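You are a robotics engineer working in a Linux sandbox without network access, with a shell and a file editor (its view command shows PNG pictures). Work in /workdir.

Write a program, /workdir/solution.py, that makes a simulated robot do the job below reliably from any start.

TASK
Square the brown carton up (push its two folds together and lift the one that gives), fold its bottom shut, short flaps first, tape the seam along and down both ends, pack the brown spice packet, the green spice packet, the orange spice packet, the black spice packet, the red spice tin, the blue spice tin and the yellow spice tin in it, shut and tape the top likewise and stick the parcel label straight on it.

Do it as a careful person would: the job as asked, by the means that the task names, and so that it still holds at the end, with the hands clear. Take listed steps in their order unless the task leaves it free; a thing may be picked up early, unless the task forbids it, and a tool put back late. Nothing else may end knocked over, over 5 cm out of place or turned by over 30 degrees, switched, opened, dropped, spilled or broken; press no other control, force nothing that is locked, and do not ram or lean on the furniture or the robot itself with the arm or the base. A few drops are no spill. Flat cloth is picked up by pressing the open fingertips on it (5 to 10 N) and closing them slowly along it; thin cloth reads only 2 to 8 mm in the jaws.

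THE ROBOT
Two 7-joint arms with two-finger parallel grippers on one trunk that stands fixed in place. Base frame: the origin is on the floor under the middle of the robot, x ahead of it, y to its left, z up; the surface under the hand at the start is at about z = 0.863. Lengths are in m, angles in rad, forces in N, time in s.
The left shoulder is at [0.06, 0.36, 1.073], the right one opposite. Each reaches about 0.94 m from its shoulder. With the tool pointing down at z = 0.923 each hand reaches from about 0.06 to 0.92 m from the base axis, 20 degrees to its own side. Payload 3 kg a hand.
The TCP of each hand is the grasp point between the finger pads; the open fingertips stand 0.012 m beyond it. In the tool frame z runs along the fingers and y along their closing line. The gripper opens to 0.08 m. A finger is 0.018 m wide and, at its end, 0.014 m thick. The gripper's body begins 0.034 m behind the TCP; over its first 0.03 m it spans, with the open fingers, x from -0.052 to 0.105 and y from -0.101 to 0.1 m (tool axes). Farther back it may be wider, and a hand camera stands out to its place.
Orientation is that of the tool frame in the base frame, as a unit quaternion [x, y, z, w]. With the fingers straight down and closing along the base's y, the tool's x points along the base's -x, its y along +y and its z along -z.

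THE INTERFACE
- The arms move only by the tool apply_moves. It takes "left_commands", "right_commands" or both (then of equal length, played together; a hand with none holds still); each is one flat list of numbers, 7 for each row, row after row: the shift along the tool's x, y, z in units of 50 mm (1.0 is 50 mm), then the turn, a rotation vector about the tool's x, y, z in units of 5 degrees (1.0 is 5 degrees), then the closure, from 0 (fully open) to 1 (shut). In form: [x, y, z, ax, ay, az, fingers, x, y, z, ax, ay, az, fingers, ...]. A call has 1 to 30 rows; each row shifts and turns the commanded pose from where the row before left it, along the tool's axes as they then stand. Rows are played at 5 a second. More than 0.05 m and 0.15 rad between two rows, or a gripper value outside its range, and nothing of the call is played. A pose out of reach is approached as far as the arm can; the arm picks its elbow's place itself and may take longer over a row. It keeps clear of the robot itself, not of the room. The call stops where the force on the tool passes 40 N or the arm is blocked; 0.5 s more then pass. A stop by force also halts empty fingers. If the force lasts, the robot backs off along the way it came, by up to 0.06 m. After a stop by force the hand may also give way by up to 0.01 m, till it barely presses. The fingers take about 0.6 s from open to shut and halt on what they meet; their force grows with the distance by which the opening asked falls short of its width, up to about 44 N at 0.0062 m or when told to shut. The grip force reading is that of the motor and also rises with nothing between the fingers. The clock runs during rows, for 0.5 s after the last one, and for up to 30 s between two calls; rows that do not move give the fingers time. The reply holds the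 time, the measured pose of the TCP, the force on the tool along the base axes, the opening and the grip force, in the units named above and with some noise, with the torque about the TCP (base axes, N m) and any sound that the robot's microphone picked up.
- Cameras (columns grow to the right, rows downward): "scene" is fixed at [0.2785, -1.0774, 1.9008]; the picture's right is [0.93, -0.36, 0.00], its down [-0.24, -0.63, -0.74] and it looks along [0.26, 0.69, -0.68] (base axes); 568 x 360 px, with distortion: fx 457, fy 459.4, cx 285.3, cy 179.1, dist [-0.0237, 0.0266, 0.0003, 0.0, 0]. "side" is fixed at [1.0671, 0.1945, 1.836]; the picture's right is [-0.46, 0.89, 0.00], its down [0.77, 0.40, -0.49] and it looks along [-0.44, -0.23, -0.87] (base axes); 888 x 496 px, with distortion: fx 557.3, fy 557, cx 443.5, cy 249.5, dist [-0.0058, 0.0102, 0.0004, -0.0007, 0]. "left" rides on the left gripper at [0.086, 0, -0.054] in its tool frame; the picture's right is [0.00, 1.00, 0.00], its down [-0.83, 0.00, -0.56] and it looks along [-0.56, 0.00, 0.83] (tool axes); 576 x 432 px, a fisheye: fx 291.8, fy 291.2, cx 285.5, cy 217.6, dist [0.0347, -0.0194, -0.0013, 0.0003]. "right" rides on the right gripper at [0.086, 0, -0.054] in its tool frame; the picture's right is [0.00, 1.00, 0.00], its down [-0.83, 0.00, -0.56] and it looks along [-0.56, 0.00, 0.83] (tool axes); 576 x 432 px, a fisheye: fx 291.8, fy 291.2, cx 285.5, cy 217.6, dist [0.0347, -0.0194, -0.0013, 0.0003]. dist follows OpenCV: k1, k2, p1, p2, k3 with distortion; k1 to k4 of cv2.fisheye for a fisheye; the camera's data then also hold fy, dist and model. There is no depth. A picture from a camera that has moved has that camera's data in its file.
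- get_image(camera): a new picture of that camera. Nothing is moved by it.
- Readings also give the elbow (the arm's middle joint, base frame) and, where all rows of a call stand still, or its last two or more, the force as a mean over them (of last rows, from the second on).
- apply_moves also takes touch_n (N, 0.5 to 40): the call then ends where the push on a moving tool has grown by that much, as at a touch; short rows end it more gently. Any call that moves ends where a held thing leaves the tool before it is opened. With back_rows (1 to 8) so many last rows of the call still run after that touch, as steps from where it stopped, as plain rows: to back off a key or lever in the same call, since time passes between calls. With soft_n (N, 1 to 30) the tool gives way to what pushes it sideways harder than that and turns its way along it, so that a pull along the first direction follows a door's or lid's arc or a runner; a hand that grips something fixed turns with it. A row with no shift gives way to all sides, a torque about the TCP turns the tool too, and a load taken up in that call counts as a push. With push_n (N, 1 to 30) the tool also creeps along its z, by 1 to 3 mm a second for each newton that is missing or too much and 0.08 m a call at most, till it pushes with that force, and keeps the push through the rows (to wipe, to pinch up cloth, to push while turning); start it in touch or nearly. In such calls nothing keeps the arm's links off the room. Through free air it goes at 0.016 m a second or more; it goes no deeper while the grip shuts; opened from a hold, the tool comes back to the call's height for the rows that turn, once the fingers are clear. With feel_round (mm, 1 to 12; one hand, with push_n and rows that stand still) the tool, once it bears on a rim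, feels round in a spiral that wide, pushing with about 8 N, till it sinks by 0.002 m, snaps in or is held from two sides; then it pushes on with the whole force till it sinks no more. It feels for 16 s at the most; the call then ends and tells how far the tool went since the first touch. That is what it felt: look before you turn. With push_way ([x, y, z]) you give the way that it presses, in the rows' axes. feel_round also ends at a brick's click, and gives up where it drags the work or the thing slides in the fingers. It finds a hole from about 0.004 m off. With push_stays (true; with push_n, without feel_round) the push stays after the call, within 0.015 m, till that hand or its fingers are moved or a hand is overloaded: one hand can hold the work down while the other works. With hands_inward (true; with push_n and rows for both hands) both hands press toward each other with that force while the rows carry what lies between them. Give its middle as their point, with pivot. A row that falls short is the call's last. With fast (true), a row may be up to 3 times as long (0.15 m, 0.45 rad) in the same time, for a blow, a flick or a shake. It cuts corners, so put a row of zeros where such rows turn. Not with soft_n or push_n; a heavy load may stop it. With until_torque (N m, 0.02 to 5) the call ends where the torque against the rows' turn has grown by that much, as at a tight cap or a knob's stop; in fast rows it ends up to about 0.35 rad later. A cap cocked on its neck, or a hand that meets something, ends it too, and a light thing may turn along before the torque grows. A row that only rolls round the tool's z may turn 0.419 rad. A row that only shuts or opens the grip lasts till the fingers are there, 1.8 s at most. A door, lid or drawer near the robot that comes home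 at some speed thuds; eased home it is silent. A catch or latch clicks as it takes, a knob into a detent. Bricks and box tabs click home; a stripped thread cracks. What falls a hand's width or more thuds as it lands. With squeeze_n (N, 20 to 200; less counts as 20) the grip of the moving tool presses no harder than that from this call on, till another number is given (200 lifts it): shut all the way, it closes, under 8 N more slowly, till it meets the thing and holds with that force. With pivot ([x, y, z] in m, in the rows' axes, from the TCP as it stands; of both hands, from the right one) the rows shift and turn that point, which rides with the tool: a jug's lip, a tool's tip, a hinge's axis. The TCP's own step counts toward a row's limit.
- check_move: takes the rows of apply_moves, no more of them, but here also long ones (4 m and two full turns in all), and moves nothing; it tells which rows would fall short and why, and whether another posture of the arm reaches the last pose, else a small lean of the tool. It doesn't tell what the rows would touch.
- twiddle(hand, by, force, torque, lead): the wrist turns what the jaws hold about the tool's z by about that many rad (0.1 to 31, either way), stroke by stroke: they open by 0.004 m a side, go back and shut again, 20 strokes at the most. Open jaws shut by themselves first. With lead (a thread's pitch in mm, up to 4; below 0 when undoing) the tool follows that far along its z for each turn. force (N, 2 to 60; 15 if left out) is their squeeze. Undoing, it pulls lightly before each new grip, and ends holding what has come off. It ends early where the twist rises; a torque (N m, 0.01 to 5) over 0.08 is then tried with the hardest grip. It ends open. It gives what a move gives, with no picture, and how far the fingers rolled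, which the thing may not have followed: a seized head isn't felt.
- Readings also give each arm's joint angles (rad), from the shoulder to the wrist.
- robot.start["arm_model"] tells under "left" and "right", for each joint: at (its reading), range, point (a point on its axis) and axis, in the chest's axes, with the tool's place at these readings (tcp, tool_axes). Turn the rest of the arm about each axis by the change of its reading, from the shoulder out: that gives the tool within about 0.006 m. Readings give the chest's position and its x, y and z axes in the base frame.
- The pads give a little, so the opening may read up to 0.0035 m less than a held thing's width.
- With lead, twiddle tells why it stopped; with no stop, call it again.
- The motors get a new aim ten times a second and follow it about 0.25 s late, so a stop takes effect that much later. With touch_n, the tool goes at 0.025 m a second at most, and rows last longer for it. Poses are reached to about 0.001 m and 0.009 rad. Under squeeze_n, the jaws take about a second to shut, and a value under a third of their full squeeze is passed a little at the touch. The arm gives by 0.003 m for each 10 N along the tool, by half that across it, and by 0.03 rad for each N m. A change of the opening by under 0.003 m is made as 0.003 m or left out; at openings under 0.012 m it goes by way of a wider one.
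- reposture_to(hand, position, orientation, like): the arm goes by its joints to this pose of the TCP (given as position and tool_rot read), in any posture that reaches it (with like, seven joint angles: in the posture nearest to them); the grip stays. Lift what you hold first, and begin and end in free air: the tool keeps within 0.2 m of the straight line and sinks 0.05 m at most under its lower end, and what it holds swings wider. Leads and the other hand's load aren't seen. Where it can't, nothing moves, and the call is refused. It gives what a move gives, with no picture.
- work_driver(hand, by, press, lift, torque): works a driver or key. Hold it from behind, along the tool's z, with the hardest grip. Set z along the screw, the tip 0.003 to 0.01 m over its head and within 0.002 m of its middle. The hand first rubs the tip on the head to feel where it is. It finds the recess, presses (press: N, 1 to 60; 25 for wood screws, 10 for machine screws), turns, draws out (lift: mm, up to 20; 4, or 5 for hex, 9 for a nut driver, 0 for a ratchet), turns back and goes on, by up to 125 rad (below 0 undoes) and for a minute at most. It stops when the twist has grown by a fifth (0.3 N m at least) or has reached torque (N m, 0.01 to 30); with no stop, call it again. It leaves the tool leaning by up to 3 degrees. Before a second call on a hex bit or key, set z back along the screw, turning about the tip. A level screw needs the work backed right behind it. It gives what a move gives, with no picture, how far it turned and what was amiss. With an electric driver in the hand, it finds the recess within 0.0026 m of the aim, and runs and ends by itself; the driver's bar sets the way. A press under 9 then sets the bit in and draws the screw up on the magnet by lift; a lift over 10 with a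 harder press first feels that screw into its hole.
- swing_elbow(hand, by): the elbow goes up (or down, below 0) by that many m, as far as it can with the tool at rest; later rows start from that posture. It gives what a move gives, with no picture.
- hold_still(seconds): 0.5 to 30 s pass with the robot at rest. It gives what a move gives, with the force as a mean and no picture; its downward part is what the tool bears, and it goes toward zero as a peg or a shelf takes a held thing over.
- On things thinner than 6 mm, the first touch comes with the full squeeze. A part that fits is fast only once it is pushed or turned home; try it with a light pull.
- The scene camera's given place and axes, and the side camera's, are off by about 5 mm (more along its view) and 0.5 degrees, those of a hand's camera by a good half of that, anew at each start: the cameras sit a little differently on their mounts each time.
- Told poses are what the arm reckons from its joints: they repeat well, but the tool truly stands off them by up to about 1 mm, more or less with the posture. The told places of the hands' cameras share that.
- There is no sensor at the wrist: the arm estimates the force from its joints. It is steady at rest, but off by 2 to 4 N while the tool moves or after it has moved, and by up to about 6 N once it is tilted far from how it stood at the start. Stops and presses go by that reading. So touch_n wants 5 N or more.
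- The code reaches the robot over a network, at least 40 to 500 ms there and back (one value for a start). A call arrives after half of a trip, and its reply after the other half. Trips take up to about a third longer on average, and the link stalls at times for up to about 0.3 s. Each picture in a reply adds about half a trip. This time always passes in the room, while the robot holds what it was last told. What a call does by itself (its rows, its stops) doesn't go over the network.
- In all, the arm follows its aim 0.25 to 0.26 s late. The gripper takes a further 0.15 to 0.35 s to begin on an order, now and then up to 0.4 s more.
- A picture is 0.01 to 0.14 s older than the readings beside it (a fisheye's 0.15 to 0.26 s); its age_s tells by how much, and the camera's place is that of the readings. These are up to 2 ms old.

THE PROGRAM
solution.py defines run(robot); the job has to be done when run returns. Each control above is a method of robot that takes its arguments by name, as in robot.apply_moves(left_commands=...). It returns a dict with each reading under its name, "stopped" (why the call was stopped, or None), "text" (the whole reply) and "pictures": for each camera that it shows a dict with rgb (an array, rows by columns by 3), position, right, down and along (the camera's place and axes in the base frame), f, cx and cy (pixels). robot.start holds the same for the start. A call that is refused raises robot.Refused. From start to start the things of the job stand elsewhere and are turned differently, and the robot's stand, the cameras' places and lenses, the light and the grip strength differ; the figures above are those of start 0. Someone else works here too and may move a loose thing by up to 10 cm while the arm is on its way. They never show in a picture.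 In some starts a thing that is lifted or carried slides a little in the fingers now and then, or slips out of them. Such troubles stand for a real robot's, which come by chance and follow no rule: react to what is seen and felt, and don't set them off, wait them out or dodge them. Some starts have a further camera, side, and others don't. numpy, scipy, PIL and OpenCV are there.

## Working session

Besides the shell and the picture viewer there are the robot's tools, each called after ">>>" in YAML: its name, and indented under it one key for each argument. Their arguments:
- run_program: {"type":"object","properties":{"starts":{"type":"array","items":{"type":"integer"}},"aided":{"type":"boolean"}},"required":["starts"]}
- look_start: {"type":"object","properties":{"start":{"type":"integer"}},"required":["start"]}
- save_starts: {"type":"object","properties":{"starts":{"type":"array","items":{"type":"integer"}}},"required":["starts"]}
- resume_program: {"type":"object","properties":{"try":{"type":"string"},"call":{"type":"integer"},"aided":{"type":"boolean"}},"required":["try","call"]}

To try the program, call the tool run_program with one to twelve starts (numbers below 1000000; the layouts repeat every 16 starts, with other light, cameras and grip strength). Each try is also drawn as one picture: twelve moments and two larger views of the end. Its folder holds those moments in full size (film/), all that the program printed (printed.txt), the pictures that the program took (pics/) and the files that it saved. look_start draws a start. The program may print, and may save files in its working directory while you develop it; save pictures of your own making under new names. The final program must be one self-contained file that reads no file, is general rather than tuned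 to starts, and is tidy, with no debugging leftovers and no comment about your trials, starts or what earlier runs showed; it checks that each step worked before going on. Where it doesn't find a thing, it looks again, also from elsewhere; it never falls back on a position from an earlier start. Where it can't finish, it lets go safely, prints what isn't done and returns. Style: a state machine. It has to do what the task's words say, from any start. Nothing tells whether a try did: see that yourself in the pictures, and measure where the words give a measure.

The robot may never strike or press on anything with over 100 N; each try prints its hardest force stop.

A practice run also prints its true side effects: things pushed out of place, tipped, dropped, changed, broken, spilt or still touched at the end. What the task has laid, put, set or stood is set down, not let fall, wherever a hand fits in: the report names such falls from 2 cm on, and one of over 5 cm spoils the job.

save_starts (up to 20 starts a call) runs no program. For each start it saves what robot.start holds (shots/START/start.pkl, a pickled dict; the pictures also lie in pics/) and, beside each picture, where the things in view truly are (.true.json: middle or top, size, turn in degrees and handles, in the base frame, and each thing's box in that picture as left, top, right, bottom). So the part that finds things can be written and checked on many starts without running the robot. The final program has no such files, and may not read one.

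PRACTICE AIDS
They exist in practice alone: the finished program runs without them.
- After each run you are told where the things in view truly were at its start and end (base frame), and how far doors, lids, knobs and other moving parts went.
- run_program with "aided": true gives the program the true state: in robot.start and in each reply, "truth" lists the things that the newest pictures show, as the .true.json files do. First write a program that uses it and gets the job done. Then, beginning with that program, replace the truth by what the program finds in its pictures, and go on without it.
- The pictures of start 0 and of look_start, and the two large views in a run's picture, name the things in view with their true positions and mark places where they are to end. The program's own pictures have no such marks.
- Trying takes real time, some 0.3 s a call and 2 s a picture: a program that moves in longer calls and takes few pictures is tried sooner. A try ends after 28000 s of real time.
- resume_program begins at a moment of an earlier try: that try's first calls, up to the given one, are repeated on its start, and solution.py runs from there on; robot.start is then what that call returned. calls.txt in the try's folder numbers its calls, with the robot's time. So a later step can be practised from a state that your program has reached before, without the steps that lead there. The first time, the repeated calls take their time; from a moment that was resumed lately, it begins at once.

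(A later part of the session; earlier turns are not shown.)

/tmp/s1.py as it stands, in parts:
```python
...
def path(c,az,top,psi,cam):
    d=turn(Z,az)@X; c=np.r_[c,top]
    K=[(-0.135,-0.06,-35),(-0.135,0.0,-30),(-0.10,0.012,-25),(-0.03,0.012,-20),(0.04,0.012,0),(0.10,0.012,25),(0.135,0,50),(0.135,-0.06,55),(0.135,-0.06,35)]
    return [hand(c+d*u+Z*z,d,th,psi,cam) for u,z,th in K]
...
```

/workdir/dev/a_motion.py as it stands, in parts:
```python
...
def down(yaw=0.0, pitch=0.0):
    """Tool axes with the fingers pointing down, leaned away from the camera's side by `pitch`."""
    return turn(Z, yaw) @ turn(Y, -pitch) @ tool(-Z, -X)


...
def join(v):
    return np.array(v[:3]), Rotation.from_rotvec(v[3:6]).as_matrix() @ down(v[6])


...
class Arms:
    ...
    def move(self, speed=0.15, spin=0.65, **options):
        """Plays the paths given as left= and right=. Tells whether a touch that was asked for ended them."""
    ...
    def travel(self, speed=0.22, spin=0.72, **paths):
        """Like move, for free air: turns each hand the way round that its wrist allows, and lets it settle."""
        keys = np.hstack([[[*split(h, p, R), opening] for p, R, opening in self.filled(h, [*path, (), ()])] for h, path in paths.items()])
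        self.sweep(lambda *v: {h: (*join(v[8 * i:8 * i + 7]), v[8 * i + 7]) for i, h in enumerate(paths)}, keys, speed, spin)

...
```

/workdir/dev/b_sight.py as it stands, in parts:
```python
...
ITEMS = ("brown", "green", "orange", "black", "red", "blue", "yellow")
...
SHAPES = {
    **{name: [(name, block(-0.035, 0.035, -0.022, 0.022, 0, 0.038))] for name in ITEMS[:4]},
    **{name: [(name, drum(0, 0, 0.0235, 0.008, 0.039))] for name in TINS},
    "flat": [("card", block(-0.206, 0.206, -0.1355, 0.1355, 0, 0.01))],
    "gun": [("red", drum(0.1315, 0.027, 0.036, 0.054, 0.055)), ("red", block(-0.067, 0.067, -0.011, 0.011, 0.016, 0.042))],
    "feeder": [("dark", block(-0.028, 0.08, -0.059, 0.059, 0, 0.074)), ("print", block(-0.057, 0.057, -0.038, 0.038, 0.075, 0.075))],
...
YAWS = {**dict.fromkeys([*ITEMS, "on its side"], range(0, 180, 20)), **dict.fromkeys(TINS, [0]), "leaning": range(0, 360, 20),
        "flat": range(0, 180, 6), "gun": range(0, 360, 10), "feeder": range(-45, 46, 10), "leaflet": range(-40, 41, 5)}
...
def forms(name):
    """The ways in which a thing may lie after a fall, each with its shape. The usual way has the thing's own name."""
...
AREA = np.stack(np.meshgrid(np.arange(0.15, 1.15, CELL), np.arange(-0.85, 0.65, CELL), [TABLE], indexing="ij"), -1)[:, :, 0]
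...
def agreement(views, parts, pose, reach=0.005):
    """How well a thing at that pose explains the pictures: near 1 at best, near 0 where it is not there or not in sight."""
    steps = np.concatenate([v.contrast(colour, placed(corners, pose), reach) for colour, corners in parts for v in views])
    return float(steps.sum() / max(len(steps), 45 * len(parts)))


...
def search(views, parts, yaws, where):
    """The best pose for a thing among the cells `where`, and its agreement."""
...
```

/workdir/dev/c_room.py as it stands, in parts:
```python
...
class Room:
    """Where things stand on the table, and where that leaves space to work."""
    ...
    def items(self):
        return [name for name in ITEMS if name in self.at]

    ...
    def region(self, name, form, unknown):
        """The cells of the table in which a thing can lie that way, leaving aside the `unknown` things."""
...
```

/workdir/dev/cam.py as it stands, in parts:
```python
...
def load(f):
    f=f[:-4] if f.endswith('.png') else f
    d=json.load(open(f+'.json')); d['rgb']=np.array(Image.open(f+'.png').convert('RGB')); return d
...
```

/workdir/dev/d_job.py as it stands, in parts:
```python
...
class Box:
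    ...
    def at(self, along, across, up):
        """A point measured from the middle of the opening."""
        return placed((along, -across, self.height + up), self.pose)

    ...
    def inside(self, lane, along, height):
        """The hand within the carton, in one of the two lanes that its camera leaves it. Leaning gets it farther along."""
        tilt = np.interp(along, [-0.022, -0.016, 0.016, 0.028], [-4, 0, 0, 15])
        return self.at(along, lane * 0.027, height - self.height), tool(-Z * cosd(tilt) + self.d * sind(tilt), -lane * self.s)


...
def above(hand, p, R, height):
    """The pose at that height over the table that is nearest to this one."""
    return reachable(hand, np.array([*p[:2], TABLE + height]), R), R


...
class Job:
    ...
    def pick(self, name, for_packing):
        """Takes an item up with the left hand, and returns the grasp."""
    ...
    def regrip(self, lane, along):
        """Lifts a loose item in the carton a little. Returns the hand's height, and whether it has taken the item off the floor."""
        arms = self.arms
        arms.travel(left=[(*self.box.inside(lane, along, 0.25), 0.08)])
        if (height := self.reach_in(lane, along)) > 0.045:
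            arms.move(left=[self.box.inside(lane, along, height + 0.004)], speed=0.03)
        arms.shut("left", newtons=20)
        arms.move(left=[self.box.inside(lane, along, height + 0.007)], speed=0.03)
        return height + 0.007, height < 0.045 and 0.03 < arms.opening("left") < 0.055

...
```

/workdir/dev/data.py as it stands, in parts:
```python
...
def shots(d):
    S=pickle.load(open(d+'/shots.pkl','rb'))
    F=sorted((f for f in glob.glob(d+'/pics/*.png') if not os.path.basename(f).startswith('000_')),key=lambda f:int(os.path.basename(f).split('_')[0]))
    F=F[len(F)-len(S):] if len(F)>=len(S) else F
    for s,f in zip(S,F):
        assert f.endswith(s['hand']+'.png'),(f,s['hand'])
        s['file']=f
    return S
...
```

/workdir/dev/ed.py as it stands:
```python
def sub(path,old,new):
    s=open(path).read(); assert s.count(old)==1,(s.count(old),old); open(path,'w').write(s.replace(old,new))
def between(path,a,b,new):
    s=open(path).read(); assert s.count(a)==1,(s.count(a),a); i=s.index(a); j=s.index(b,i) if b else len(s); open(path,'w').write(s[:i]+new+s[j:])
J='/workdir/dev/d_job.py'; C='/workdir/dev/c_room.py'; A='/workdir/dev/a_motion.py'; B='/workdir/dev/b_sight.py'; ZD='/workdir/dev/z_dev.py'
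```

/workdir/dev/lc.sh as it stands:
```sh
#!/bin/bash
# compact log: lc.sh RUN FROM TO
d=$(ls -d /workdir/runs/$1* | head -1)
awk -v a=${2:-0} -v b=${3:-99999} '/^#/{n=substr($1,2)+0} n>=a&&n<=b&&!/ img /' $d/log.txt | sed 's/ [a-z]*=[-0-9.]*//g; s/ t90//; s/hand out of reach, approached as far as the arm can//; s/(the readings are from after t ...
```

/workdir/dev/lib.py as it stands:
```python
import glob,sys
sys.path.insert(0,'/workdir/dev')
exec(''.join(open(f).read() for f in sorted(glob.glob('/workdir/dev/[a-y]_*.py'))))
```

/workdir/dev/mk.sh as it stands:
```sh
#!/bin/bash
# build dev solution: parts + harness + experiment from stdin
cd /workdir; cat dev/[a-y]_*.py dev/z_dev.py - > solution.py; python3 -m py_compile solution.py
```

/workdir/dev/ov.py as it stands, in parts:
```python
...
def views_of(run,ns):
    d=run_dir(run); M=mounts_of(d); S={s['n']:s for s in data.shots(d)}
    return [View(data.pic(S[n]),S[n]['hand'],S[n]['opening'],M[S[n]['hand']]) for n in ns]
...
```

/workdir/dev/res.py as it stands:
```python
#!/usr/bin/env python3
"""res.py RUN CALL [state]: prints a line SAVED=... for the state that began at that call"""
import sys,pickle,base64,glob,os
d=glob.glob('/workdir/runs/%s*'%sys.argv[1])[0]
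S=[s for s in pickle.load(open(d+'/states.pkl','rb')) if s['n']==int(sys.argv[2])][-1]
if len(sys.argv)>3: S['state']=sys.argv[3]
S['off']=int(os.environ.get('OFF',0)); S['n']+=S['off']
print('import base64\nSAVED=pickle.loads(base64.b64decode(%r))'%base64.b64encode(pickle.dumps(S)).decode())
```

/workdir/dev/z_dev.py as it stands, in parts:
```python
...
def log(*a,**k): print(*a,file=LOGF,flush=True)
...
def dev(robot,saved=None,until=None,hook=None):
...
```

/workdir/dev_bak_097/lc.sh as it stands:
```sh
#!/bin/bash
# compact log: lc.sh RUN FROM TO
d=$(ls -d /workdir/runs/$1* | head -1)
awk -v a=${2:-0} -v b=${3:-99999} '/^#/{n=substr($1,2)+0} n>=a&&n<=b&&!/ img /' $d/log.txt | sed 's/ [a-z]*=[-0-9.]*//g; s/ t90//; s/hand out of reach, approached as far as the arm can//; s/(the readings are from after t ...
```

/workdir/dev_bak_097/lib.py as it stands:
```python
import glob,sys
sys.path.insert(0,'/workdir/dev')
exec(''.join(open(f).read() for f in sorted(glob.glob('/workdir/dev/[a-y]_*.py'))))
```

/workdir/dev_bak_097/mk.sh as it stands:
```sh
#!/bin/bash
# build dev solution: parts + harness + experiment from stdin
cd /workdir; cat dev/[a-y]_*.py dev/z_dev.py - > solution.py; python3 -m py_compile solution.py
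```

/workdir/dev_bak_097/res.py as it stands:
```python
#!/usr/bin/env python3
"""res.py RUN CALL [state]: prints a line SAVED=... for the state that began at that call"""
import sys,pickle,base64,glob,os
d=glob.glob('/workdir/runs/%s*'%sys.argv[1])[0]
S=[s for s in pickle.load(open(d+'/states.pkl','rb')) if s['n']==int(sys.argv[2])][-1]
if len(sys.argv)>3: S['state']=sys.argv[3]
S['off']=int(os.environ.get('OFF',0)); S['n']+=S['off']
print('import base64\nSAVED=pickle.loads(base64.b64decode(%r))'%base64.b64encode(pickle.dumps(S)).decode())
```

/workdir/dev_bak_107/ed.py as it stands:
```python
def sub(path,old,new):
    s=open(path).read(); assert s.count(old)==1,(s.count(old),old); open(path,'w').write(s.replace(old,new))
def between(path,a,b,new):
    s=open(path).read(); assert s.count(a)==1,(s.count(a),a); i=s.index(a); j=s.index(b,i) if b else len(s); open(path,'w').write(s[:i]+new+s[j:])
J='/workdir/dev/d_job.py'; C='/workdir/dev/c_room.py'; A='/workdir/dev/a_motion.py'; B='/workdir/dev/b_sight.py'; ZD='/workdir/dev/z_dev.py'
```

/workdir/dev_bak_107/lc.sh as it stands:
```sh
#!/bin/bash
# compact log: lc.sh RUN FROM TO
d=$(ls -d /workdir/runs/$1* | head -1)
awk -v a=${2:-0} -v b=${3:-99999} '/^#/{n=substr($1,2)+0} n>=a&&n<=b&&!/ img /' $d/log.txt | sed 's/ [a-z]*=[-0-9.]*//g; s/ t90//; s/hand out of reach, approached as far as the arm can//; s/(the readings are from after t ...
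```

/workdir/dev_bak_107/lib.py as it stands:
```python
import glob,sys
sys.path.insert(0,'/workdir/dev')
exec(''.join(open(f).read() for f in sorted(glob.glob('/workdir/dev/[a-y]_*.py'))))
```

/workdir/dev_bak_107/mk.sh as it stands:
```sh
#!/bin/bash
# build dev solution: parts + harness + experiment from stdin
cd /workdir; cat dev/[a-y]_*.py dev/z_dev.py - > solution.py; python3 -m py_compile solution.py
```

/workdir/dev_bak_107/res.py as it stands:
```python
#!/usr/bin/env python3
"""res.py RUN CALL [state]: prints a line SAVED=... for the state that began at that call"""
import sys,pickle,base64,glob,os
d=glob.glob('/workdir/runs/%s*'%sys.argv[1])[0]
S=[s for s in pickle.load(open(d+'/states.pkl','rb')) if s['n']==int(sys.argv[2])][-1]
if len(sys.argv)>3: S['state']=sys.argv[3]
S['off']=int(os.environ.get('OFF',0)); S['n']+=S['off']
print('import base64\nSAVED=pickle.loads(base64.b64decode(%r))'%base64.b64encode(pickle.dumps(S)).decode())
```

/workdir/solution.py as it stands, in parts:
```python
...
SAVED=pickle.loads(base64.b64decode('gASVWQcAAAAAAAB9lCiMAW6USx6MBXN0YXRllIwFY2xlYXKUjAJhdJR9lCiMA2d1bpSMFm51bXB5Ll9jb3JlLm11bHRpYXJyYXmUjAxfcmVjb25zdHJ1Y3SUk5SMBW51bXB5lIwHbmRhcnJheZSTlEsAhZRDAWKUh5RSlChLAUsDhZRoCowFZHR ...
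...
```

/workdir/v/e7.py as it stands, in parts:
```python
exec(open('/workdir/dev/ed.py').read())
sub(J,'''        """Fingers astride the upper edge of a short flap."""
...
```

>>> resume_program:
  try: "111_start89"
  call: 30

```text
start 89: the program ran to its end; ended at 268 s after 75 calls; force stops 0; side effects: none; picture: runs/112_start89/film.png
truly, at the start (base frame, m): brown carton middle [0.523, 0.017, 0.865], turned -170.0 degrees; spice packet middle [0.733, 0.089, 0.882], turned 162.0 degrees; brown carton inside top [0.516, 0.061, 0.951], turned -170.0 degrees; spice packet middle [0.501, 0.277, 0.882], turned 72.0 degrees; spice packet middle [0.704, 0.201, 0.882], turned 146.0 degrees; spice packet middle [0.704, 0.364, 0.882], turned 146.0 degrees; spice tin middle [0.374, 0.256, 0.882], turned 169.0 degrees; spice tin middle [0.604, 0.312, 0.882], turned -57.0 degrees; spice tin middle [0.426, 0.387, 0.882], turned -28.0 degrees; parcel label middle [0.679, -0.554, 0.938], turned -94.0 degrees; brown carton left top flap middle [0.573, -0.066, 0.872], turned to 0.0 degrees (shut 90.0, open 0.0); brown carton front top flap middle [0.539, -0.075, 0.865], turned to 0.0 degrees (shut 90.0, open 0.0); brown carton left wall middle [0.558, 0.023, 0.872], turned to 2.0 degrees (shut 90.0, open 0.0); brown carton left bottom flap middle [0.543, 0.112, 0.872], turned to 0.0 degrees (shut 90.0, open 0.0); brown carton back top flap middle [0.372, -0.104, 0.875], turned to 0.0 degrees (shut 90.0, open 0.0); brown carton front bottom flap middle [0.507, 0.109, 0.865], turned to 0.0 degrees (shut 90.0, open 0.0)
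truly, at the end (base frame, m): brown carton middle [0.523, 0.017, 0.865], turned -170.0 degrees; spice packet middle [0.611, 0.41, 0.882], turned 90.0 degrees; brown carton inside top [0.516, 0.061, 0.951], turned -170.0 degrees; spice packet middle [0.511, 0.352, 0.882], turned 45.0 degrees; spice packet middle [0.349, 0.349, 0.882], turned 91.0 degrees; spice packet middle [0.706, 0.363, 0.882], turned 146.0 degrees; spice tin middle [0.374, 0.255, 0.882], turned 170.0 degrees; spice tin middle [0.31, 0.189, 0.882], turned -69.0 degrees; spice tin middle [0.426, 0.386, 0.882], turned -28.0 degrees; parcel label middle [0.679, -0.554, 0.938], turned -94.0 degrees; brown carton back bottom flap middle [0.34, 0.08, 0.875], turned to 0.0 degrees (shut 90.0, open 0.0); brown carton back wall middle [0.356, -0.012, 0.875], turned to 178.0 degrees (shut 90.0, open 0.0); brown carton right wall middle [0.321, -0.018, 0.868], turned to 2.0 degrees (shut 90.0, open 0.0); brown carton front bottom flap middle [0.507, 0.109, 0.865], turned to 0.0 degrees (shut 90.0, open 0.0); red tape gun middle [0.531, -0.282, 0.892], turned 17.0 degrees; brown carton left bottom flap middle [0.543, 0.112, 0.872], turned to 0.0 degrees (shut 90.0, open 0.0)
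truly, parts that move: brown carton left top flap turns from 90 (shut) to 0 (open) degrees: 0 at the start, 0 to 0 on the way, 0 at the end; brown carton front top flap turns from 90 (shut) to 0 (open) degrees: 0 at the start, 0 to 0 on the way, 0 at the end; brown carton left wall turns from 90 (shut) to 0 (open) degrees: 2 at the start, 2 to 2 on the way, 2 at the end; brown carton left bottom flap turns from 90 (shut) to 0 (open) degrees: 0 at the start, 0 to 0 on the way, 0 at the end; brown carton back top flap turns from 90 (shut) to 0 (open) degrees: 0 at the start, 0 to 0 on the way, 0 at the end; brown carton front bottom flap turns from 90 (shut) to 0 (open) degrees: 0 at the start, 0 to 0 on the way, 0 at the end; brown carton back bottom flap turns from 90 (shut) to 0 (open) degrees: 0 at the start, 0 to 0 on the way, 0 at the end; brown carton back wall turns from 90 (shut) to 0 (open) degrees: 178 at the start, 178 to 178 on the way, 178 at the end
```

```bash
cd /workdir; grep -n '^56[01] \|^562 ' runs/109_start89/calls.txt; grep '^#56[012] ' runs/109_start89/log.txt | cut -c1-60; (dev/res.py 109 561; cat <<'E'
def run(robot):
    def hook(j,r):
        A=j.arms; j.pick('blue',True); p,R=A.aim['left']
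        A.travel(left=[above('left',p,R,0.25),j.box.inside(1,0.0,0.25)]); A.loaded=(); A.move(left=[(None,None,0.07)]*5); A.move(left=[j.box.inside(1,0,0.3)]); j.attempt=1
        log('dropped @',r.n)
    dev(robot,SAVED,hook=hook,until='placetop')
E
) | dev/mk.sh
```

```text
560:560 1404.3 s apply_moves
561:561 1404.5 s get_image
562:562 1405.9 s apply_moves
#560  t1404 L(0.4858,-0.0624,1.1144) F(0.7,-0.7,-0.2) o0.039
#561 img right 
#562  t1406 L(0.4850,-0.0626,1.1636) F(-0.4,-0.5,0.1) o0.039
```

>>> resume_program:
  try: "109_start89"
  call: 561

```text
start 89: the program ran to its end; ended at 1554 s after 65 calls; force stops 0; side effects: parcel tea was dropped, not set down; spice packet was let fall 2 cm into its place; spice tin was let fall 17 cm into its place; picture: runs/113_start89/film.png
truly, at the start (base frame, m): brown carton middle [0.523, 0.017, 0.865], turned -170.0 degrees; spice packet middle [0.733, 0.089, 0.882], turned 162.0 degrees; brown carton inside top [0.516, 0.061, 0.951], turned -170.0 degrees; spice packet middle [0.501, 0.277, 0.882], turned 72.0 degrees; spice packet middle [0.704, 0.201, 0.882], turned 146.0 degrees; spice packet middle [0.704, 0.364, 0.882], turned 146.0 degrees; spice tin middle [0.374, 0.256, 0.882], turned 169.0 degrees; spice tin middle [0.604, 0.312, 0.882], turned -57.0 degrees; spice tin middle [0.426, 0.387, 0.882], turned -28.0 degrees; parcel label middle [0.679, -0.554, 0.938], turned -94.0 degrees; brown carton left top flap middle [0.573, -0.066, 0.872], turned to 0.0 degrees (shut 90.0, open 0.0); brown carton front top flap middle [0.539, -0.075, 0.865], turned to 0.0 degrees (shut 90.0, open 0.0); brown carton left wall middle [0.558, 0.023, 0.872], turned to 2.0 degrees (shut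 90.0, open 0.0); brown carton left bottom flap middle [0.543, 0.112, 0.872], turned to 0.0 degrees (shut 90.0, open 0.0); brown carton back top flap middle [0.372, -0.104, 0.875], turned to 0.0 degrees (shut 90.0, open 0.0); brown carton front bottom flap middle [0.507, 0.109, 0.865], turned to 0.0 degrees (shut 90.0, open 0.0)
truly, at the end (base frame, m): brown carton middle [0.451, -0.111, 0.915], turned 144.0 degrees; spice packet middle [0.6, -0.057, 0.889], turned -110.0 degrees; brown carton inside top [0.502, -0.041, 0.871], turned 144.0 degrees; spice packet middle [0.453, 0.047, 0.892], turned -127.0 degrees; spice packet middle [0.485, 0.02, 0.892], turned -125.0 degrees; spice packet middle [0.522, -0.005, 0.885], turned -122.0 degrees; spice tin middle [0.539, -0.133, 0.894], turned 40.0 degrees; spice tin middle [0.528, -0.026, 0.924], turned 62.0 degrees; spice tin middle [0.405, -0.018, 0.894], turned -123.0 degrees; parcel label middle [0.679, -0.554, 0.938], turned -94.0 degrees; brown carton front top flap middle [0.451, -0.11, 1.009], turned to 0.3 degrees (shut 90.0, open 0.0); brown carton back top flap middle [0.553, 0.029, 1.009], turned to 1.3 degrees (shut 90.0, open 0.0); brown carton right top flap middle [0.404, 0.032, 1.005], turned to -0.2 degrees (shut 90.0, open 0.0); brown carton left top flap middle [0.601, -0.113, 1.005], turned to -1.3 degrees (shut 90.0, open 0.0); brown carton back wall middle [0.553, 0.03, 0.915], turned to 90.2 degrees (shut 90.0, open 0.0); brown carton right wall middle [0.404, 0.032, 0.915], turned to 89.8 degrees (shut 90.0, open 0.0)
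truly, parts that move: brown carton left top flap turns from 90 (shut) to 0 (open) degrees: 0 at the start, -1.5 to 0 on the way, -1.3 at the end; brown carton front top flap turns from 90 (shut) to 0 (open) degrees: 0 at the start, 0 to 0.7 on the way, 0.3 at the end; brown carton left wall turns from 90 (shut) to 0 (open) degrees: 2 at the start, 2 to 131.5 on the way, 89.8 at the end; brown carton left bottom flap turns from 90 (shut) to 0 (open) degrees: 0 at the start, -1.3 to 119.4 on the way, 89.7 at the end; brown carton back top flap turns from 90 (shut) to 0 (open) degrees: 0 at the start, 0 to 2.1 on the way, 1.3 at the end; brown carton front bottom flap turns from 90 (shut) to 0 (open) degrees: 0 at the start, 0 to 90.3 on the way, 90 at the end; brown carton back bottom flap turns from 90 (shut) to 0 (open) degrees: 0 at the start, -0.6 to 90.3 on the way, 90 at the end; brown carton right bottom flap turns from 90 (shut) to 0 (open) degrees: -0 at the start, -2.2 to 119.2 on the way, 89.7 at the end
```

```bash
cd /workdir; W=170 dev/lc.sh 113 570 610; ls runs/113_start89/pics | grep png | tr '\n' ' '
```

```text
#570 t1421 L(0.492,0.351,0.893) F(-1.1,-2.2,0.7) o0.0479 
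#571 t1423 L(0.492,0.350,0.974) F(1.6,0.0,-0.6) o0.0479 
#572 t1427 L(0.517,-0.019,1.112) F(-0.3,0.6,0.8) o0.0479 
#573 t1429 L(0.517,-0.018,1.112) F(-0.3,1.0,1.5) o0.0699 
#574 t1430 L(0.518,-0.018,1.162) F(-0.3,0.0,0.4) o0.0699 
dropped @ 574
== pack (top, try 1) @574
#575 t1434 L(0.466,0.240,1.252) F(-0.5,-0.9,2.2) o0.0799 R(0.466,-0.279,1.253) F(0.4,1.5,-1.6) o0.0797 
#578 t1438 L(0.708,0.200,1.238) F(1.0,0.0,2.5) o0.0799 R(0.662,-0.399,1.231) F(0.1,0.3,-0.6) o0.0797 
.. found missing blue
#581 t1459 L(0.436,-0.012,1.115) F(1.4,-0.3,0.4) o0.0799 
#583 t1461 L(0.548,-0.095,1.114) F(0.6,0.0,0.4) o0.0799 
#585 t1469 L(0.530,0.210,1.312) F(-1.3,-0.9,0.5) o0.0799 R(0.530,-0.209,1.312) F(1.2,0.8,0.0) o0.0797 
-- carton (0.502,-0.040,143.567,-0.125) key 0 
#588 t1475 L(0.529,-0.026,1.112) F(0.3,-0.1,1.1) o0.0799 
#589 t1476 L(0.527,-0.025,1.113) F(0.2,-0.5,0.7) o0.0799 
#590 t1478 L(0.527,-0.026,1.033) F(1.2,-0.2,2.1) o0.0799 
#591 t1483 L(0.528,-0.026,0.925) F(-0.5,-1.6,3.4) o0.0798 STOP:stopped in row 8 (left hand): the force on the tool changed by as much as was asked; the commanded pose now
#592 t1484 L(0.527,-0.026,0.929) F(0.8,-1.5,1.9) o0.0799 
#593 t1487 L(0.527,-0.026,0.930) F(0.9,-1.6,1.8) o0.0475 
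#594 t1488 L(0.527,-0.026,0.932) F(0.4,-0.9,0.8) o0.0475 
#595 t1489 L(0.527,-0.026,0.932) F(0.5,-1.0,0.9) o0.0475 
#596 t1492 L(0.527,-0.025,0.962) F(-0.1,-1.4,1.2) o0.0585 
#597 t1494 L(0.515,-0.018,1.112) F(0.1,-0.3,-0.4) o0.0395 
== pack (top, try 0) @597
#598 t1495 L(0.515,-0.017,1.163) F(-0.4,-0.2,0.2) o0.0395 
#599 t1500 L(0.407,0.376,0.972) F(0.7,-0.3,-0.1) o0.0615 
#600 swing_elbow t1502 L(0.407,0.376,0.972) F(0.8,-0.7,-0.4) o0.0615 left : row 1
.. yellow moved (-1,2,1) score 0.63
#602 t1504 L(0.407,0.378,0.933) F(0.1,-0.8,0.8) o0.0615 
#603 t1506 L(0.408,0.378,0.894) F(1.0,-1.5,1.3) o0.0615 
.. yellow moved (4,-11,10) score 0.45
#605 t1509 L(0.408,0.378,0.894) F(0.8,-1.3,1.2) o0.0391 
#606 t1511 L(0.407,0.378,0.973) F(0.1,-0.4,-0.5) o0.0391 
.. box shift -1 score 0.62 err 
#608 t1518 L(0.632,0.135,1.112) F(0.0,-0.9,-0.6) o0.0391 
#609 t1521 L(0.485,-0.063,1.113) F(1.1,0.1,1.3) o0.0391 
#610 t1522 L(0.486,-0.063,1.113) F(0.8,-0.1,0.9) o0.0391 
620_right.png 625_left.png 628_left.png 636_left.png 637_right.png 639_left.png 640_right.png 642_left.png 644_left.png 646_left.png 647_right.png 661_left.png 664_left.png 668_right.png 687_right.png 
```

```bash
cd /workdir; cat > /tmp/e.py <<'E'
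exec(open('/workdir/dev/ed.py').read())
sub(J,'''        """Lifts a loose item in the carton a little. Returns the hand's height, and whether it has taken the item off the floor."""''',
'''        """Takes up a loose item in the carton, ready to set it down. Returns the hand's height, and whether that is at the floor."""''')
sub(J,'''        arms.move(left=[self.box.inside(lane, along, height + 0.007)], speed=0.03)
        return height + 0.007,''','''        arms.move(left=[self.box.inside(lane, along, height + up) for up in (0.04, 0.04, 0.007)], speed=0.04)
        return height + 0.007,''')
E
python3 /tmp/e.py; W=150 dev/lc.sh 109 440 499 | grep -v '^#.*R(' | cut -c1-110;  (dev/res.py 109 561; cat <<'E'
def run(robot):
    def hook(j,r):
        A=j.arms; j.pick('blue',True); p,R=A.aim['left']
        A.travel(left=[above('left',p,R,0.25),j.box.inside(1,0.0,0.25)]); A.loaded=(); A.move(left=[(None,None,0.07)]*5); A.move(left=[j.box.inside(1,0,0.3)]); j.attempt=1
        log('dropped @',r.n)
    dev(robot,SAVED,hook=hook,until='placetop')
E
) | dev/mk.sh
```

```text
#440 t1151 L(0.538,-0.031,0.904) F(0.9,0.7,1.7) o0.0379 
#441 t1153 L(0.515,-0.014,0.905) F(1.6,0.8,0.5) o0.0379 
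#442 t1155 L(0.522,-0.018,0.933) F(0.9,1.2,0.3) o0.0489 
#443 t1159 L(0.551,-0.040,0.933) F(0.3,1.1,0.9) o0.0000 
#444 t1161 L(0.550,-0.040,0.906) F(-0.3,-0.3,1.6) o0.0000 
#445 t1162 L(0.542,-0.034,0.904) F(1.0,0.4,1.2) o0.0000 
#446 t1164 L(0.536,-0.030,0.907) F(3.1,-1.4,5.3) o0.0000 
#447 t1165 L(0.530,-0.026,0.908) F(3.5,-1.7,7.9) o0.0000 
#448 t1168 L(0.537,-0.031,1.113) F(1.0,0.8,-0.1) o0.0400 
.. box shift 0 score 0.58 err 
#450 t1170 L(0.529,-0.025,1.113) F(1.0,0.3,1.5) o0.0799 
#451 t1171 L(0.530,-0.025,1.113) F(0.9,0.6,1.2) o0.0799 
#452 t1173 L(0.529,-0.024,1.033) F(-0.2,-0.6,0.4) o0.0799 
#453 t1178 L(0.530,-0.025,0.926) F(0.5,0.7,1.9) o0.0799 STOP:stopped in row 9 (left hand): the force on the to
#454 t1179 L(0.529,-0.024,0.930) F(0.5,1.7,-0.3) o0.0799 
#455 t1184 L(0.529,-0.024,0.930) F(0.4,1.5,-0.5) o0.0000 
#456 t1185 L(0.529,-0.024,0.932) F(0.6,0.9,-1.6) o0.0000 
#457 t1186 L(0.529,-0.024,0.932) F(0.7,0.8,-1.6) o0.0000 
#458 t1188 L(0.529,-0.024,0.963) F(0.2,-0.3,-1.6) o0.0111 
#459 t1191 L(0.537,-0.029,1.113) F(0.3,0.4,-0.6) o0.0400 
== pack (top, try 0) @459
#460 t1192 L(0.537,-0.030,1.163) F(-0.5,-0.1,0.2) o0.0400 
#461 reposture_to t1194 L(0.538,-0.030,1.163) F(0.3,0.4,0.0) o0.0400 J(0.77,0.18,-0.09,1.61,0.02,1.36,1.59) 
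#462 t1199 L(0.571,0.367,0.974) F(1.2,-0.1,1.7) o0.0620 
.. orange moved (1,1,-2) score 0.39
#464 t1201 L(0.571,0.369,0.933) F(0.5,0.8,1.2) o0.0620 
#465 t1203 L(0.571,0.369,0.894) F(1.1,-0.5,0.8) o0.0620 
.. orange moved (-0,-2,7) score 0.28
#467 t1206 L(0.571,0.369,0.893) F(1.1,-0.2,0.4) o0.0374 
#468 t1208 L(0.571,0.369,0.974) F(-0.2,0.5,-0.5) o0.0374 
.. box shift -0 score 0.63 err 
#470 t1212 L(0.654,0.122,1.112) F(0.8,-0.1,-0.2) o0.0374 
#471 t1215 L(0.537,-0.030,1.111) F(-0.1,-0.9,-0.2) o0.0374 
#472 t1216 L(0.538,-0.031,1.113) F(-0.3,-0.6,-0.6) o0.0374 
#473 t1218 L(0.538,-0.032,1.032) F(0.6,-0.3,1.9) o0.0374 
#474 t1224 L(0.539,-0.031,0.904) F(0.5,-0.1,0.2) o0.0374 
#475 t1225 L(0.516,-0.014,0.905) F(0.7,-1.6,0.1) o0.0374 
#476 t1228 L(0.523,-0.019,0.933) F(1.0,-0.4,-0.8) o0.0484 
#477 t1232 L(0.551,-0.041,0.933) F(0.0,0.7,0.7) o0.0000 
#478 t1234 L(0.551,-0.041,0.906) F(1.1,0.9,3.6) o0.0000 
#479 t1235 L(0.542,-0.034,0.904) F(1.6,0.2,1.6) o0.0000 
#480 t1236 L(0.537,-0.030,0.907) F(3.1,-0.6,5.2) o0.0000 
#481 t1237 L(0.531,-0.026,0.908) F(4.5,-2.4,6.4) o0.0000 
#482 t1239 L(0.527,-0.023,0.908) F(4.5,-2.0,7.6) o0.0055 
#483 t1241 L(0.526,-0.022,0.908) F(1.1,0.1,0.8) o0.0220 
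#484 t1242 L(0.526,-0.022,0.908) F(1.3,0.3,0.9) o0.0379 
#485 t1244 L(0.526,-0.022,0.908) F(1.3,0.4,1.1) o0.0540 
#486 t1245 L(0.526,-0.022,0.908) F(1.6,0.2,1.1) o0.0700 
#487 t1247 L(0.526,-0.022,0.908) F(1.8,0.0,1.3) o0.0799 
#488 t1250 L(0.537,-0.031,1.113) F(1.4,0.2,1.0) o0.0403 
.. box shift 20 score 0.57 err 
#490 t1252 L(0.512,-0.014,1.113) F(-0.9,0.9,0.7) o0.0799 
#491 t1253 L(0.512,-0.013,1.112) F(-1.0,-0.1,0.5) o0.0799 
#492 t1255 L(0.512,-0.013,1.033) F(0.0,-1.2,1.6) o0.0799 
#493 t1260 L(0.513,-0.013,0.926) F(0.9,0.1,3.1) o0.0799 STOP:stopped in row 9 (left hand): the force on the to
#494 t1261 L(0.511,-0.014,0.930) F(-0.3,-0.3,2.0) o0.0799 
#495 t1266 L(0.511,-0.014,0.930) F(-0.3,-0.3,2.0) o0.0000 
#496 t1267 L(0.511,-0.013,0.932) F(0.5,0.1,2.1) o0.0000 
#497 t1268 L(0.511,-0.013,0.932) F(0.5,0.0,2.0) o0.0000 
#498 t1271 L(0.511,-0.014,0.963) F(0.6,0.7,0.7) o0.0111 
#499 t1273 L(0.519,-0.019,1.112) F(-0.1,0.3,-0.1) o0.0400 
== pack (top, try 0) @499
```

>>> resume_program:
  try: "109_start89"
  call: 561

```text
start 89: the program ran to its end; ended at 1539 s after 56 calls; force stops 0; side effects: spice packet was let fall 2 cm into its place; picture: runs/114_start89/film.png
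truly, at the start (base frame, m): brown carton middle [0.523, 0.017, 0.865], turned -170.0 degrees; spice packet middle [0.733, 0.089, 0.882], turned 162.0 degrees; brown carton inside top [0.516, 0.061, 0.951], turned -170.0 degrees; spice packet middle [0.501, 0.277, 0.882], turned 72.0 degrees; spice packet middle [0.704, 0.201, 0.882], turned 146.0 degrees; spice packet middle [0.704, 0.364, 0.882], turned 146.0 degrees; spice tin middle [0.374, 0.256, 0.882], turned 169.0 degrees; spice tin middle [0.604, 0.312, 0.882], turned -57.0 degrees; spice tin middle [0.426, 0.387, 0.882], turned -28.0 degrees; parcel label middle [0.679, -0.554, 0.938], turned -94.0 degrees; brown carton left top flap middle [0.573, -0.066, 0.872], turned to 0.0 degrees (shut 90.0, open 0.0); brown carton front top flap middle [0.539, -0.075, 0.865], turned to 0.0 degrees (shut 90.0, open 0.0); brown carton left wall middle [0.558, 0.023, 0.872], turned to 2.0 degrees (shut 90.0, open 0.0); brown carton left bottom flap middle [0.543, 0.112, 0.872], turned to 0.0 degrees (shut 90.0, open 0.0); brown carton back top flap middle [0.372, -0.104, 0.875], turned to 0.0 degrees (shut 90.0, open 0.0); brown carton front bottom flap middle [0.507, 0.109, 0.865], turned to 0.0 degrees (shut 90.0, open 0.0)
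truly, at the end (base frame, m): brown carton middle [0.432, -0.098, 0.916], turned 143.0 degrees; spice packet middle [0.58, -0.046, 0.889], turned -112.0 degrees; brown carton inside top [0.485, -0.029, 0.871], turned 143.0 degrees; spice packet middle [0.436, 0.062, 0.892], turned -128.0 degrees; spice packet middle [0.467, 0.034, 0.892], turned -126.0 degrees; spice packet middle [0.502, 0.01, 0.885], turned -126.0 degrees; spice tin middle [0.518, -0.123, 0.894], turned 36.0 degrees; spice tin middle [0.405, -0.013, 0.894], turned 146.0 degrees; spice tin middle [0.42, 0.384, 0.887], turned 30.0 degrees; parcel label middle [0.679, -0.554, 0.938], turned -94.0 degrees; brown carton front top flap middle [0.432, -0.098, 1.009], turned to 0.3 degrees (shut 90.0, open 0.0); brown carton back top flap middle [0.537, 0.04, 1.009], turned to 0.7 degrees (shut 90.0, open 0.0); brown carton right top flap middle [0.388, 0.045, 1.005], turned to -0.0 degrees (shut 90.0, open 0.0); brown carton left top flap middle [0.583, -0.103, 1.005], turned to -1.5 degrees (shut 90.0, open 0.0); brown carton back wall middle [0.537, 0.041, 0.915], turned to 90.2 degrees (shut 90.0, open 0.0); brown carton right wall middle [0.388, 0.045, 0.916], turned to 89.8 degrees (shut 90.0, open 0.0)
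truly, parts that move: brown carton left top flap turns from 90 (shut) to 0 (open) degrees: 0 at the start, -1.5 to 0 on the way, -1.5 at the end; brown carton front top flap turns from 90 (shut) to 0 (open) degrees: 0 at the start, 0 to 0.3 on the way, 0.3 at the end; brown carton left wall turns from 90 (shut) to 0 (open) degrees: 2 at the start, 2 to 89.8 on the way, 89.8 at the end; brown carton left bottom flap turns from 90 (shut) to 0 (open) degrees: 0 at the start, 0 to 89.7 on the way, 89.7 at the end; brown carton back top flap turns from 90 (shut) to 0 (open) degrees: 0 at the start, 0 to 1.4 on the way, 0.7 at the end; brown carton front bottom flap turns from 90 (shut) to 0 (open) degrees: 0 at the start, 0 to 90 on the way, 89.9 at the end; brown carton right top flap turns from 90 (shut) to 0 (open) degrees: -0 at the start, -0 to -0 on the way, -0 at the end; brown carton back wall turns from 90 (shut) to 0 (open) degrees: 90.2 at the start, 90.2 to 90.2 on the way, 90.2 at the end
```

```bash
cd /workdir; W=110 dev/lc.sh 114 574 640 | grep -v '^#.*R('
```

```text
#574 t1430 L(0.517,-0.018,1.163) F(-0.2,-0.1,0.5) o0.0699 
dropped @ 574
== pack (top, try 1) @574
.. found missing blue
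#581 t1459 L(0.435,-0.013,1.115) F(1.4,-0.5,0.7) o0.0799 
#583 t1462 L(0.548,-0.095,1.115) F(0.3,0.9,-0.1) o0.0799 
-- carton (0.502,-0.040,143.494,-0.020) key 0 
#588 t1474 L(0.489,-0.063,1.112) F(0.6,-0.6,0.8) o0.0799 
#589 t1475 L(0.489,-0.063,1.113) F(0.8,-0.5,0.5) o0.0799 
#590 t1476 L(0.488,-0.063,1.033) F(1.1,0.5,2.3) o0.0799 
#591 t1482 L(0.488,-0.063,0.904) F(0.0,-1.0,2.3) o0.0799 
#592 t1486 L(0.488,-0.063,0.904) F(-0.2,-0.8,2.2) o0.0465 
#593 t1489 L(0.488,-0.063,0.911) F(-0.8,-0.4,0.4) o0.0465 
#594 t1490 L(0.463,-0.044,0.911) F(1.5,-1.7,-0.1) o0.0465 
#595 t1493 L(0.469,-0.049,0.940) F(0.4,0.2,0.8) o0.0575 
#596 t1497 L(0.499,-0.070,0.934) F(0.3,-0.5,0.2) o0.0000 
#597 t1499 L(0.499,-0.071,0.906) F(0.5,-1.5,0.4) o0.0000 
#598 t1500 L(0.490,-0.063,0.904) F(1.5,-1.4,0.0) o0.0000 
#599 t1501 L(0.483,-0.059,0.905) F(1.8,-1.6,0.4) o0.0000 
#600 t1502 L(0.477,-0.053,0.904) F(2.3,-0.8,2.2) o0.0000 
#601 t1504 L(0.474,-0.051,0.905) F(2.4,-0.6,1.7) o0.0078 
#602 t1506 L(0.474,-0.051,0.905) F(1.2,-1.0,0.9) o0.0238 
#603 t1507 L(0.474,-0.051,0.905) F(0.7,-0.3,0.8) o0.0398 
#604 t1509 L(0.474,-0.051,0.905) F(0.8,-0.6,0.8) o0.0559 
#605 t1510 L(0.474,-0.051,0.905) F(0.7,-0.6,0.8) o0.0718 
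#606 t1513 L(0.486,-0.061,1.114) F(1.5,-0.6,1.1) o0.0419 
.. box shift 21 score 0.49 err 
#608 t1515 L(0.460,-0.043,1.113) F(1.4,-0.2,0.7) o0.0798 
#609 t1516 L(0.460,-0.043,1.113) F(1.4,-0.2,0.7) o0.0798 
#610 t1518 L(0.460,-0.044,1.033) F(0.7,-0.6,2.1) o0.0798 
#611 t1524 L(0.461,-0.044,0.927) F(1.2,-0.3,3.2) o0.0797 STOP:stopped in row 9 (left hand): the force on the t
#612 t1525 L(0.458,-0.043,0.931) F(0.6,0.4,0.7) o0.0798 
#613 t1530 L(0.459,-0.043,0.931) F(0.6,0.5,0.8) o0.0000 
#614 t1532 L(0.459,-0.043,0.934) F(0.2,0.6,3.0) o0.0000 
#615 t1534 L(0.459,-0.043,0.934) F(0.2,0.6,2.9) o0.0000 
#616 t1536 L(0.458,-0.043,0.963) F(0.2,-0.8,-0.6) o0.0111 
#617 t1538 L(0.467,-0.048,1.113) F(0.3,-0.3,0.5) o0.0400 
== pack (top, try 0) @617
== place (top, try 0) @617
== end @617
```

```bash
cd /workdir; cat dev/[a-y]_*.py > solution.py; cp solution.py final_v3.py; python3 -m py_compile solution.py; awk 'length>140{print FILENAME": "FNR": "length}' solution.py; python3 -m pyflakes solution.py 2>/dev/null; diff final_v2.py final_v3.py | grep '^>' | cut -c3-
```

```text
YAWS = {**dict.fromkeys([*ITEMS, "on its side"], range(0, 180, 20)), **dict.fromkeys(TINS, [0]), "leaning": range(0, 360, 20),
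# How much higher than usual an item lies that has fallen onto another.
RAISED = {"leaning": 0.02, "stacked": 0.039}


def forms(name):
    """The ways in which a thing may lie after a fall, each with its shape. The usual way has the thing's own name."""
    ways = {name: SHAPES[name]}
    if name == "gun":
        ways["gun upside down"] = [("red", drum(0.1315, -0.027, 0.036, 0.054, 0.055, range(210, 331, 20))),
                                   ("red", block(-0.067, 0.052, -0.011, 0.011, 0.01, 0.036))]
        ways.update({form: on_edge(side) for form, side in HUB_SIDE.items()})
    if name in ITEMS:
        [(_, corners)] = SHAPES[name]
        ways["stacked"] = [(name, corners + RAISED["stacked"] * Z)]
        if name in TINS:
            ways["upside down"] = [("brass", drum(0, 0, 0.0235, 0.038, 0.039))]
            ways["on its side"] = [((name, "brass"), drum(0, 0.024, 0.0235, -0.019, 0.019)[:, [0, 2, 1]])]
        else:
            ways["on its end"] = [(name, block(-0.022, 0.022, -0.019, 0.019, 0, 0.07))]
            ways["leaning"] = [(name, (corners - 0.019 * Z) @ turn(Y, 40) + 0.037 * Z)]
    return ways
        "blue": (220, 20, 0.42), "yellow": (48, 7, 0.68), "brass": (42, 6, 0.3), "card": (29, 10, 0.3), "ink": (26, 14, 0.28)}
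        """From 0 to 1 for each pixel. Several colours stand for a pattern of them."""
            if isinstance(colour, tuple):
                like = cv2.morphologyEx(np.max([self.likeness(one) for one in colour], axis=0), cv2.MORPH_CLOSE, np.ones((7, 7)))
            elif colour in HUES:
                like = like * (ramp(self.saturation, 0.75, 0.5) if colour in ("card", "brass") else 1)
def likeliest(views, name, ways):
    """The pose, agreement and form of the best of these ways to lie, each as (form, shape, cells). An odd one has to fit better."""
    fits = [(*search(views, parts, YAWS.get(form, YAWS[name]), where), form) for form, parts, where in ways if np.any(where)]
    return max(((pose, score - 0.08 * (name in ITEMS and form != name), form) for pose, score, form in fits), key=lambda fit: fit[1])


    def is_round(self, name):
        return name in TINS and self.form[name] != "on its side"

    def rise(self, name):
        """How much higher than usual an item's top is."""
        return {**RAISED, "on its end": 0.032}.get(self.form[name], 0)

    def astray(self):
        """An item that lies on another or stands on its end, if there is one."""
        return next(filter(self.rise, self.items()), None)

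    def is_under(self, name, others):
        """Whether one of the other items has fallen onto this one's place."""
        return name in self.items() and any(self.form[other] in RAISED and math.dist(self.at[other][:2], self.at[name][:2]) < 0.055
                                            for other in others)

    def region(self, name, form, unknown):
        """The cells of the table in which a thing can lie that way, leaving aside the `unknown` things."""
        if form in RAISED:
            return np.any([distance(AREA, BULK[other], self.at[other]) < 0.035 for other in self.items() if other != name], axis=0)
        tin, best = self.is_round(name), (-np.inf, None)
                                     sorted(range(-50, 51, 10), key=abs), (0, 10, -10),
                                     (0,) if name in TINS or self.form[name] == "on its end" else (0, 0.02, -0.02, 0.028, -0.028))
            height = self.rise(name) + (0.031 if for_packing or abs(pitch) > 40 else 0.026)
            p = placed((0, 0, height), pose) - offset * turn(Z, pose[2] + twist) @ X
        """The item itself, unless one is astray or a neighbour is all that keeps the hand from it."""
        name = self.astray() or name
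        pose, poses = self.at[name], self.pressing("left", name, (0, 0, 0.039 + self.rise(name)))[:10]
        """A pose out of the way at which an item so grasped can be set down and later taken up, and the hand's pose for it.

        One that stood on its end is set down leaning past its balance."""
        old, drop, spots = self.at[name], RAISED.get(self.form[name], 0), []
        held = grasp[1] @ turn(Y, -45 * (self.form[name] == "on its end"))
                                           (0,) if self.is_round(name) else (0, 45, 90, 135)):
                for twist in sorted(wrap(yaw - old[2] + np.arange(0, 360, 30 if self.is_round(name) else 180)), key=abs):
                    p, R = turn(Z, twist) @ (grasp[0] - [*old[:2], drop]) + [x, y, 0], turn(Z, twist) @ held
MOST_ATTEMPTS, MOST_VISITS = 12, 36
        Of two items that fit one place, the likelier has it. One that another has fallen onto need not show."""
            return likeliest(views, name, [(form, parts, room.region(name, form, missing)) for form, parts in forms(name).items()
                                           if form == name or name in self.lifted])
                known = [other for other in room.items() if other not in missing]
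                if room.is_under(name, known):
                    missing.remove(name)
                    continue
                if any(math.dist(pose[:2], room.at[other][:2]) < 0.03 for other in known):
        """Looks for these things with one hand's camera, and at last with the other's too. Repeated trouble calls for more views."""
            if len(views) >= (4 if self.attempt > 1 else 2) and not (names := self.find(views, names)):
        pose, score = refine([self.view(hand)], forms(name)[self.room.form[name]], self.room.at[name])
        twist = turn(Z, 0 if room.is_round(name) else wrap(pose[2] - room.at[name][2], 0, 180))
        height = p[2] - TABLE + (0.224 if "open" in self.room.at else np.interp(R[2, 2], [-0.9, -0.6], [0.079, 0.1]))
        hover = p - 0.08 * R[:, 2]
        if grasp and room.parking(name, grasp, path):
            grasp = self.pick(name, False)
            pose, p, R = room.parking(name, grasp, path) or (room.at[name], *grasp[:2])
            self.set_down(p, R, grasp[2])
            room.at[name] = pose
            if not room.rise(name):
                return
        elif "open" in room.at and (aside := room.making_way(name)) is not None:
            self.carry(aside)
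        else:
            self.drag("left", name, room.dragging(name))
        self.find_again("left", [name])
            if room.astray() or in_the_way or not room.grasp(name, room.at[name], True, **alone):
            along, across = (placed((0, 0, 0), stray) - self.box.at(0, 0, 0)) @ np.column_stack([self.box.d, self.box.s])
            lane, along = -lane if lane * across < -0.012 else lane, np.clip(along, -0.016, 0.016)
        if room.astray() or not room.grasp(name, room.at[name], True, open=self.box.pose if in_place else PACK_AT):
        box = self.box
        ways = [(form, [(colour, corners + layer * Z)], inside) for form, [(colour, corners)] in forms(name).items()
                for layer in (0.006, 0.045) if form not in RAISED]
        pose, score, _ = likeliest(views, name, [(name, [("not card", SHAPES[name][0][1] + 0.006 * Z)], empty), *ways])
        """Takes up a loose item in the carton, ready to set it down. Returns the hand's height, and whether that is at the floor."""
        if (height := self.reach_in(lane, along)) > 0.045:
            arms.move(left=[self.box.inside(lane, along, height + 0.004)], speed=0.03)
        arms.shut("left", newtons=20)
        arms.move(left=[self.box.inside(lane, along, height + up) for up in (0.04, 0.04, 0.007)], speed=0.04)
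        return height + 0.007, height < 0.045 and 0.03 < arms.opening("left") < 0.055
```

```bash
cd /workdir; cat > dev/falsefit.py <<'E'
exec(open('/workdir/dev/ov.py').read())
import sys
for d in sys.argv[1:]:
    run=os.path.basename(d); S=data.shots(d); st=pickle.load(open(d+'/states.pkl','rb'))[1]
    room=Room(); room.at,room.form,room.corner=dict(st['at']),dict(st['form']),st['corner']; room.at.pop('flat')
    V=views_of(run,[s['n'] for s in S if s['hand']=='left'][:2]); o=[]
    for name in ITEMS:
        away=np.linalg.norm(AREA[...,:2]-room.at[name][:2],axis=-1)>0.07
        own=agreement(V,SHAPES[name],room.at[name])
        for form,parts in forms(name).items():
            if form==name: continue
            w=room.region(name,form,[name]); p,s=search(V,parts,YAWS.get(form,YAWS[name]),w&away)
            if s>0.2:
                near=min(ITEMS,key=lambda k:math.dist(room.at[k][:2],p[:2])); o.append('%s/%s %.2f@%s%.0f'%(name,form[-4:],s,near,1e3*math.dist(room.at[near][:2],p[:2])))
            if (w&~away).any():
                p,s=search(V,parts,YAWS.get(form,YAWS[name]),w&~away)
                if s-0.08>own-0.02: o.append('OWN %s/%s %.2f>%.2f'%(name,form[-4:],s,own))
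    print(run[-2:],'; '.join(o),flush=True)
E
(timeout 560 python3 dev/falsefit.py runs/094_* runs/097_start6[4-7] > /tmp/a.txt 2>&1 &) ; timeout 560 python3 dev/falsefit.py runs/095_* runs/097_start6[89] runs/097_start7* > /tmp/b.txt 2>&1; sleep 10; cat /tmp/a.txt /tmp/b.txt
```

```text
48 
49 
50 
51 
52 
53 
54 
55 
64 
65 
66 
67 
56 
57 
58 black/ end 0.25@green547
59 
60 
61 
62 
63 
68 
69 
70 
71 
```

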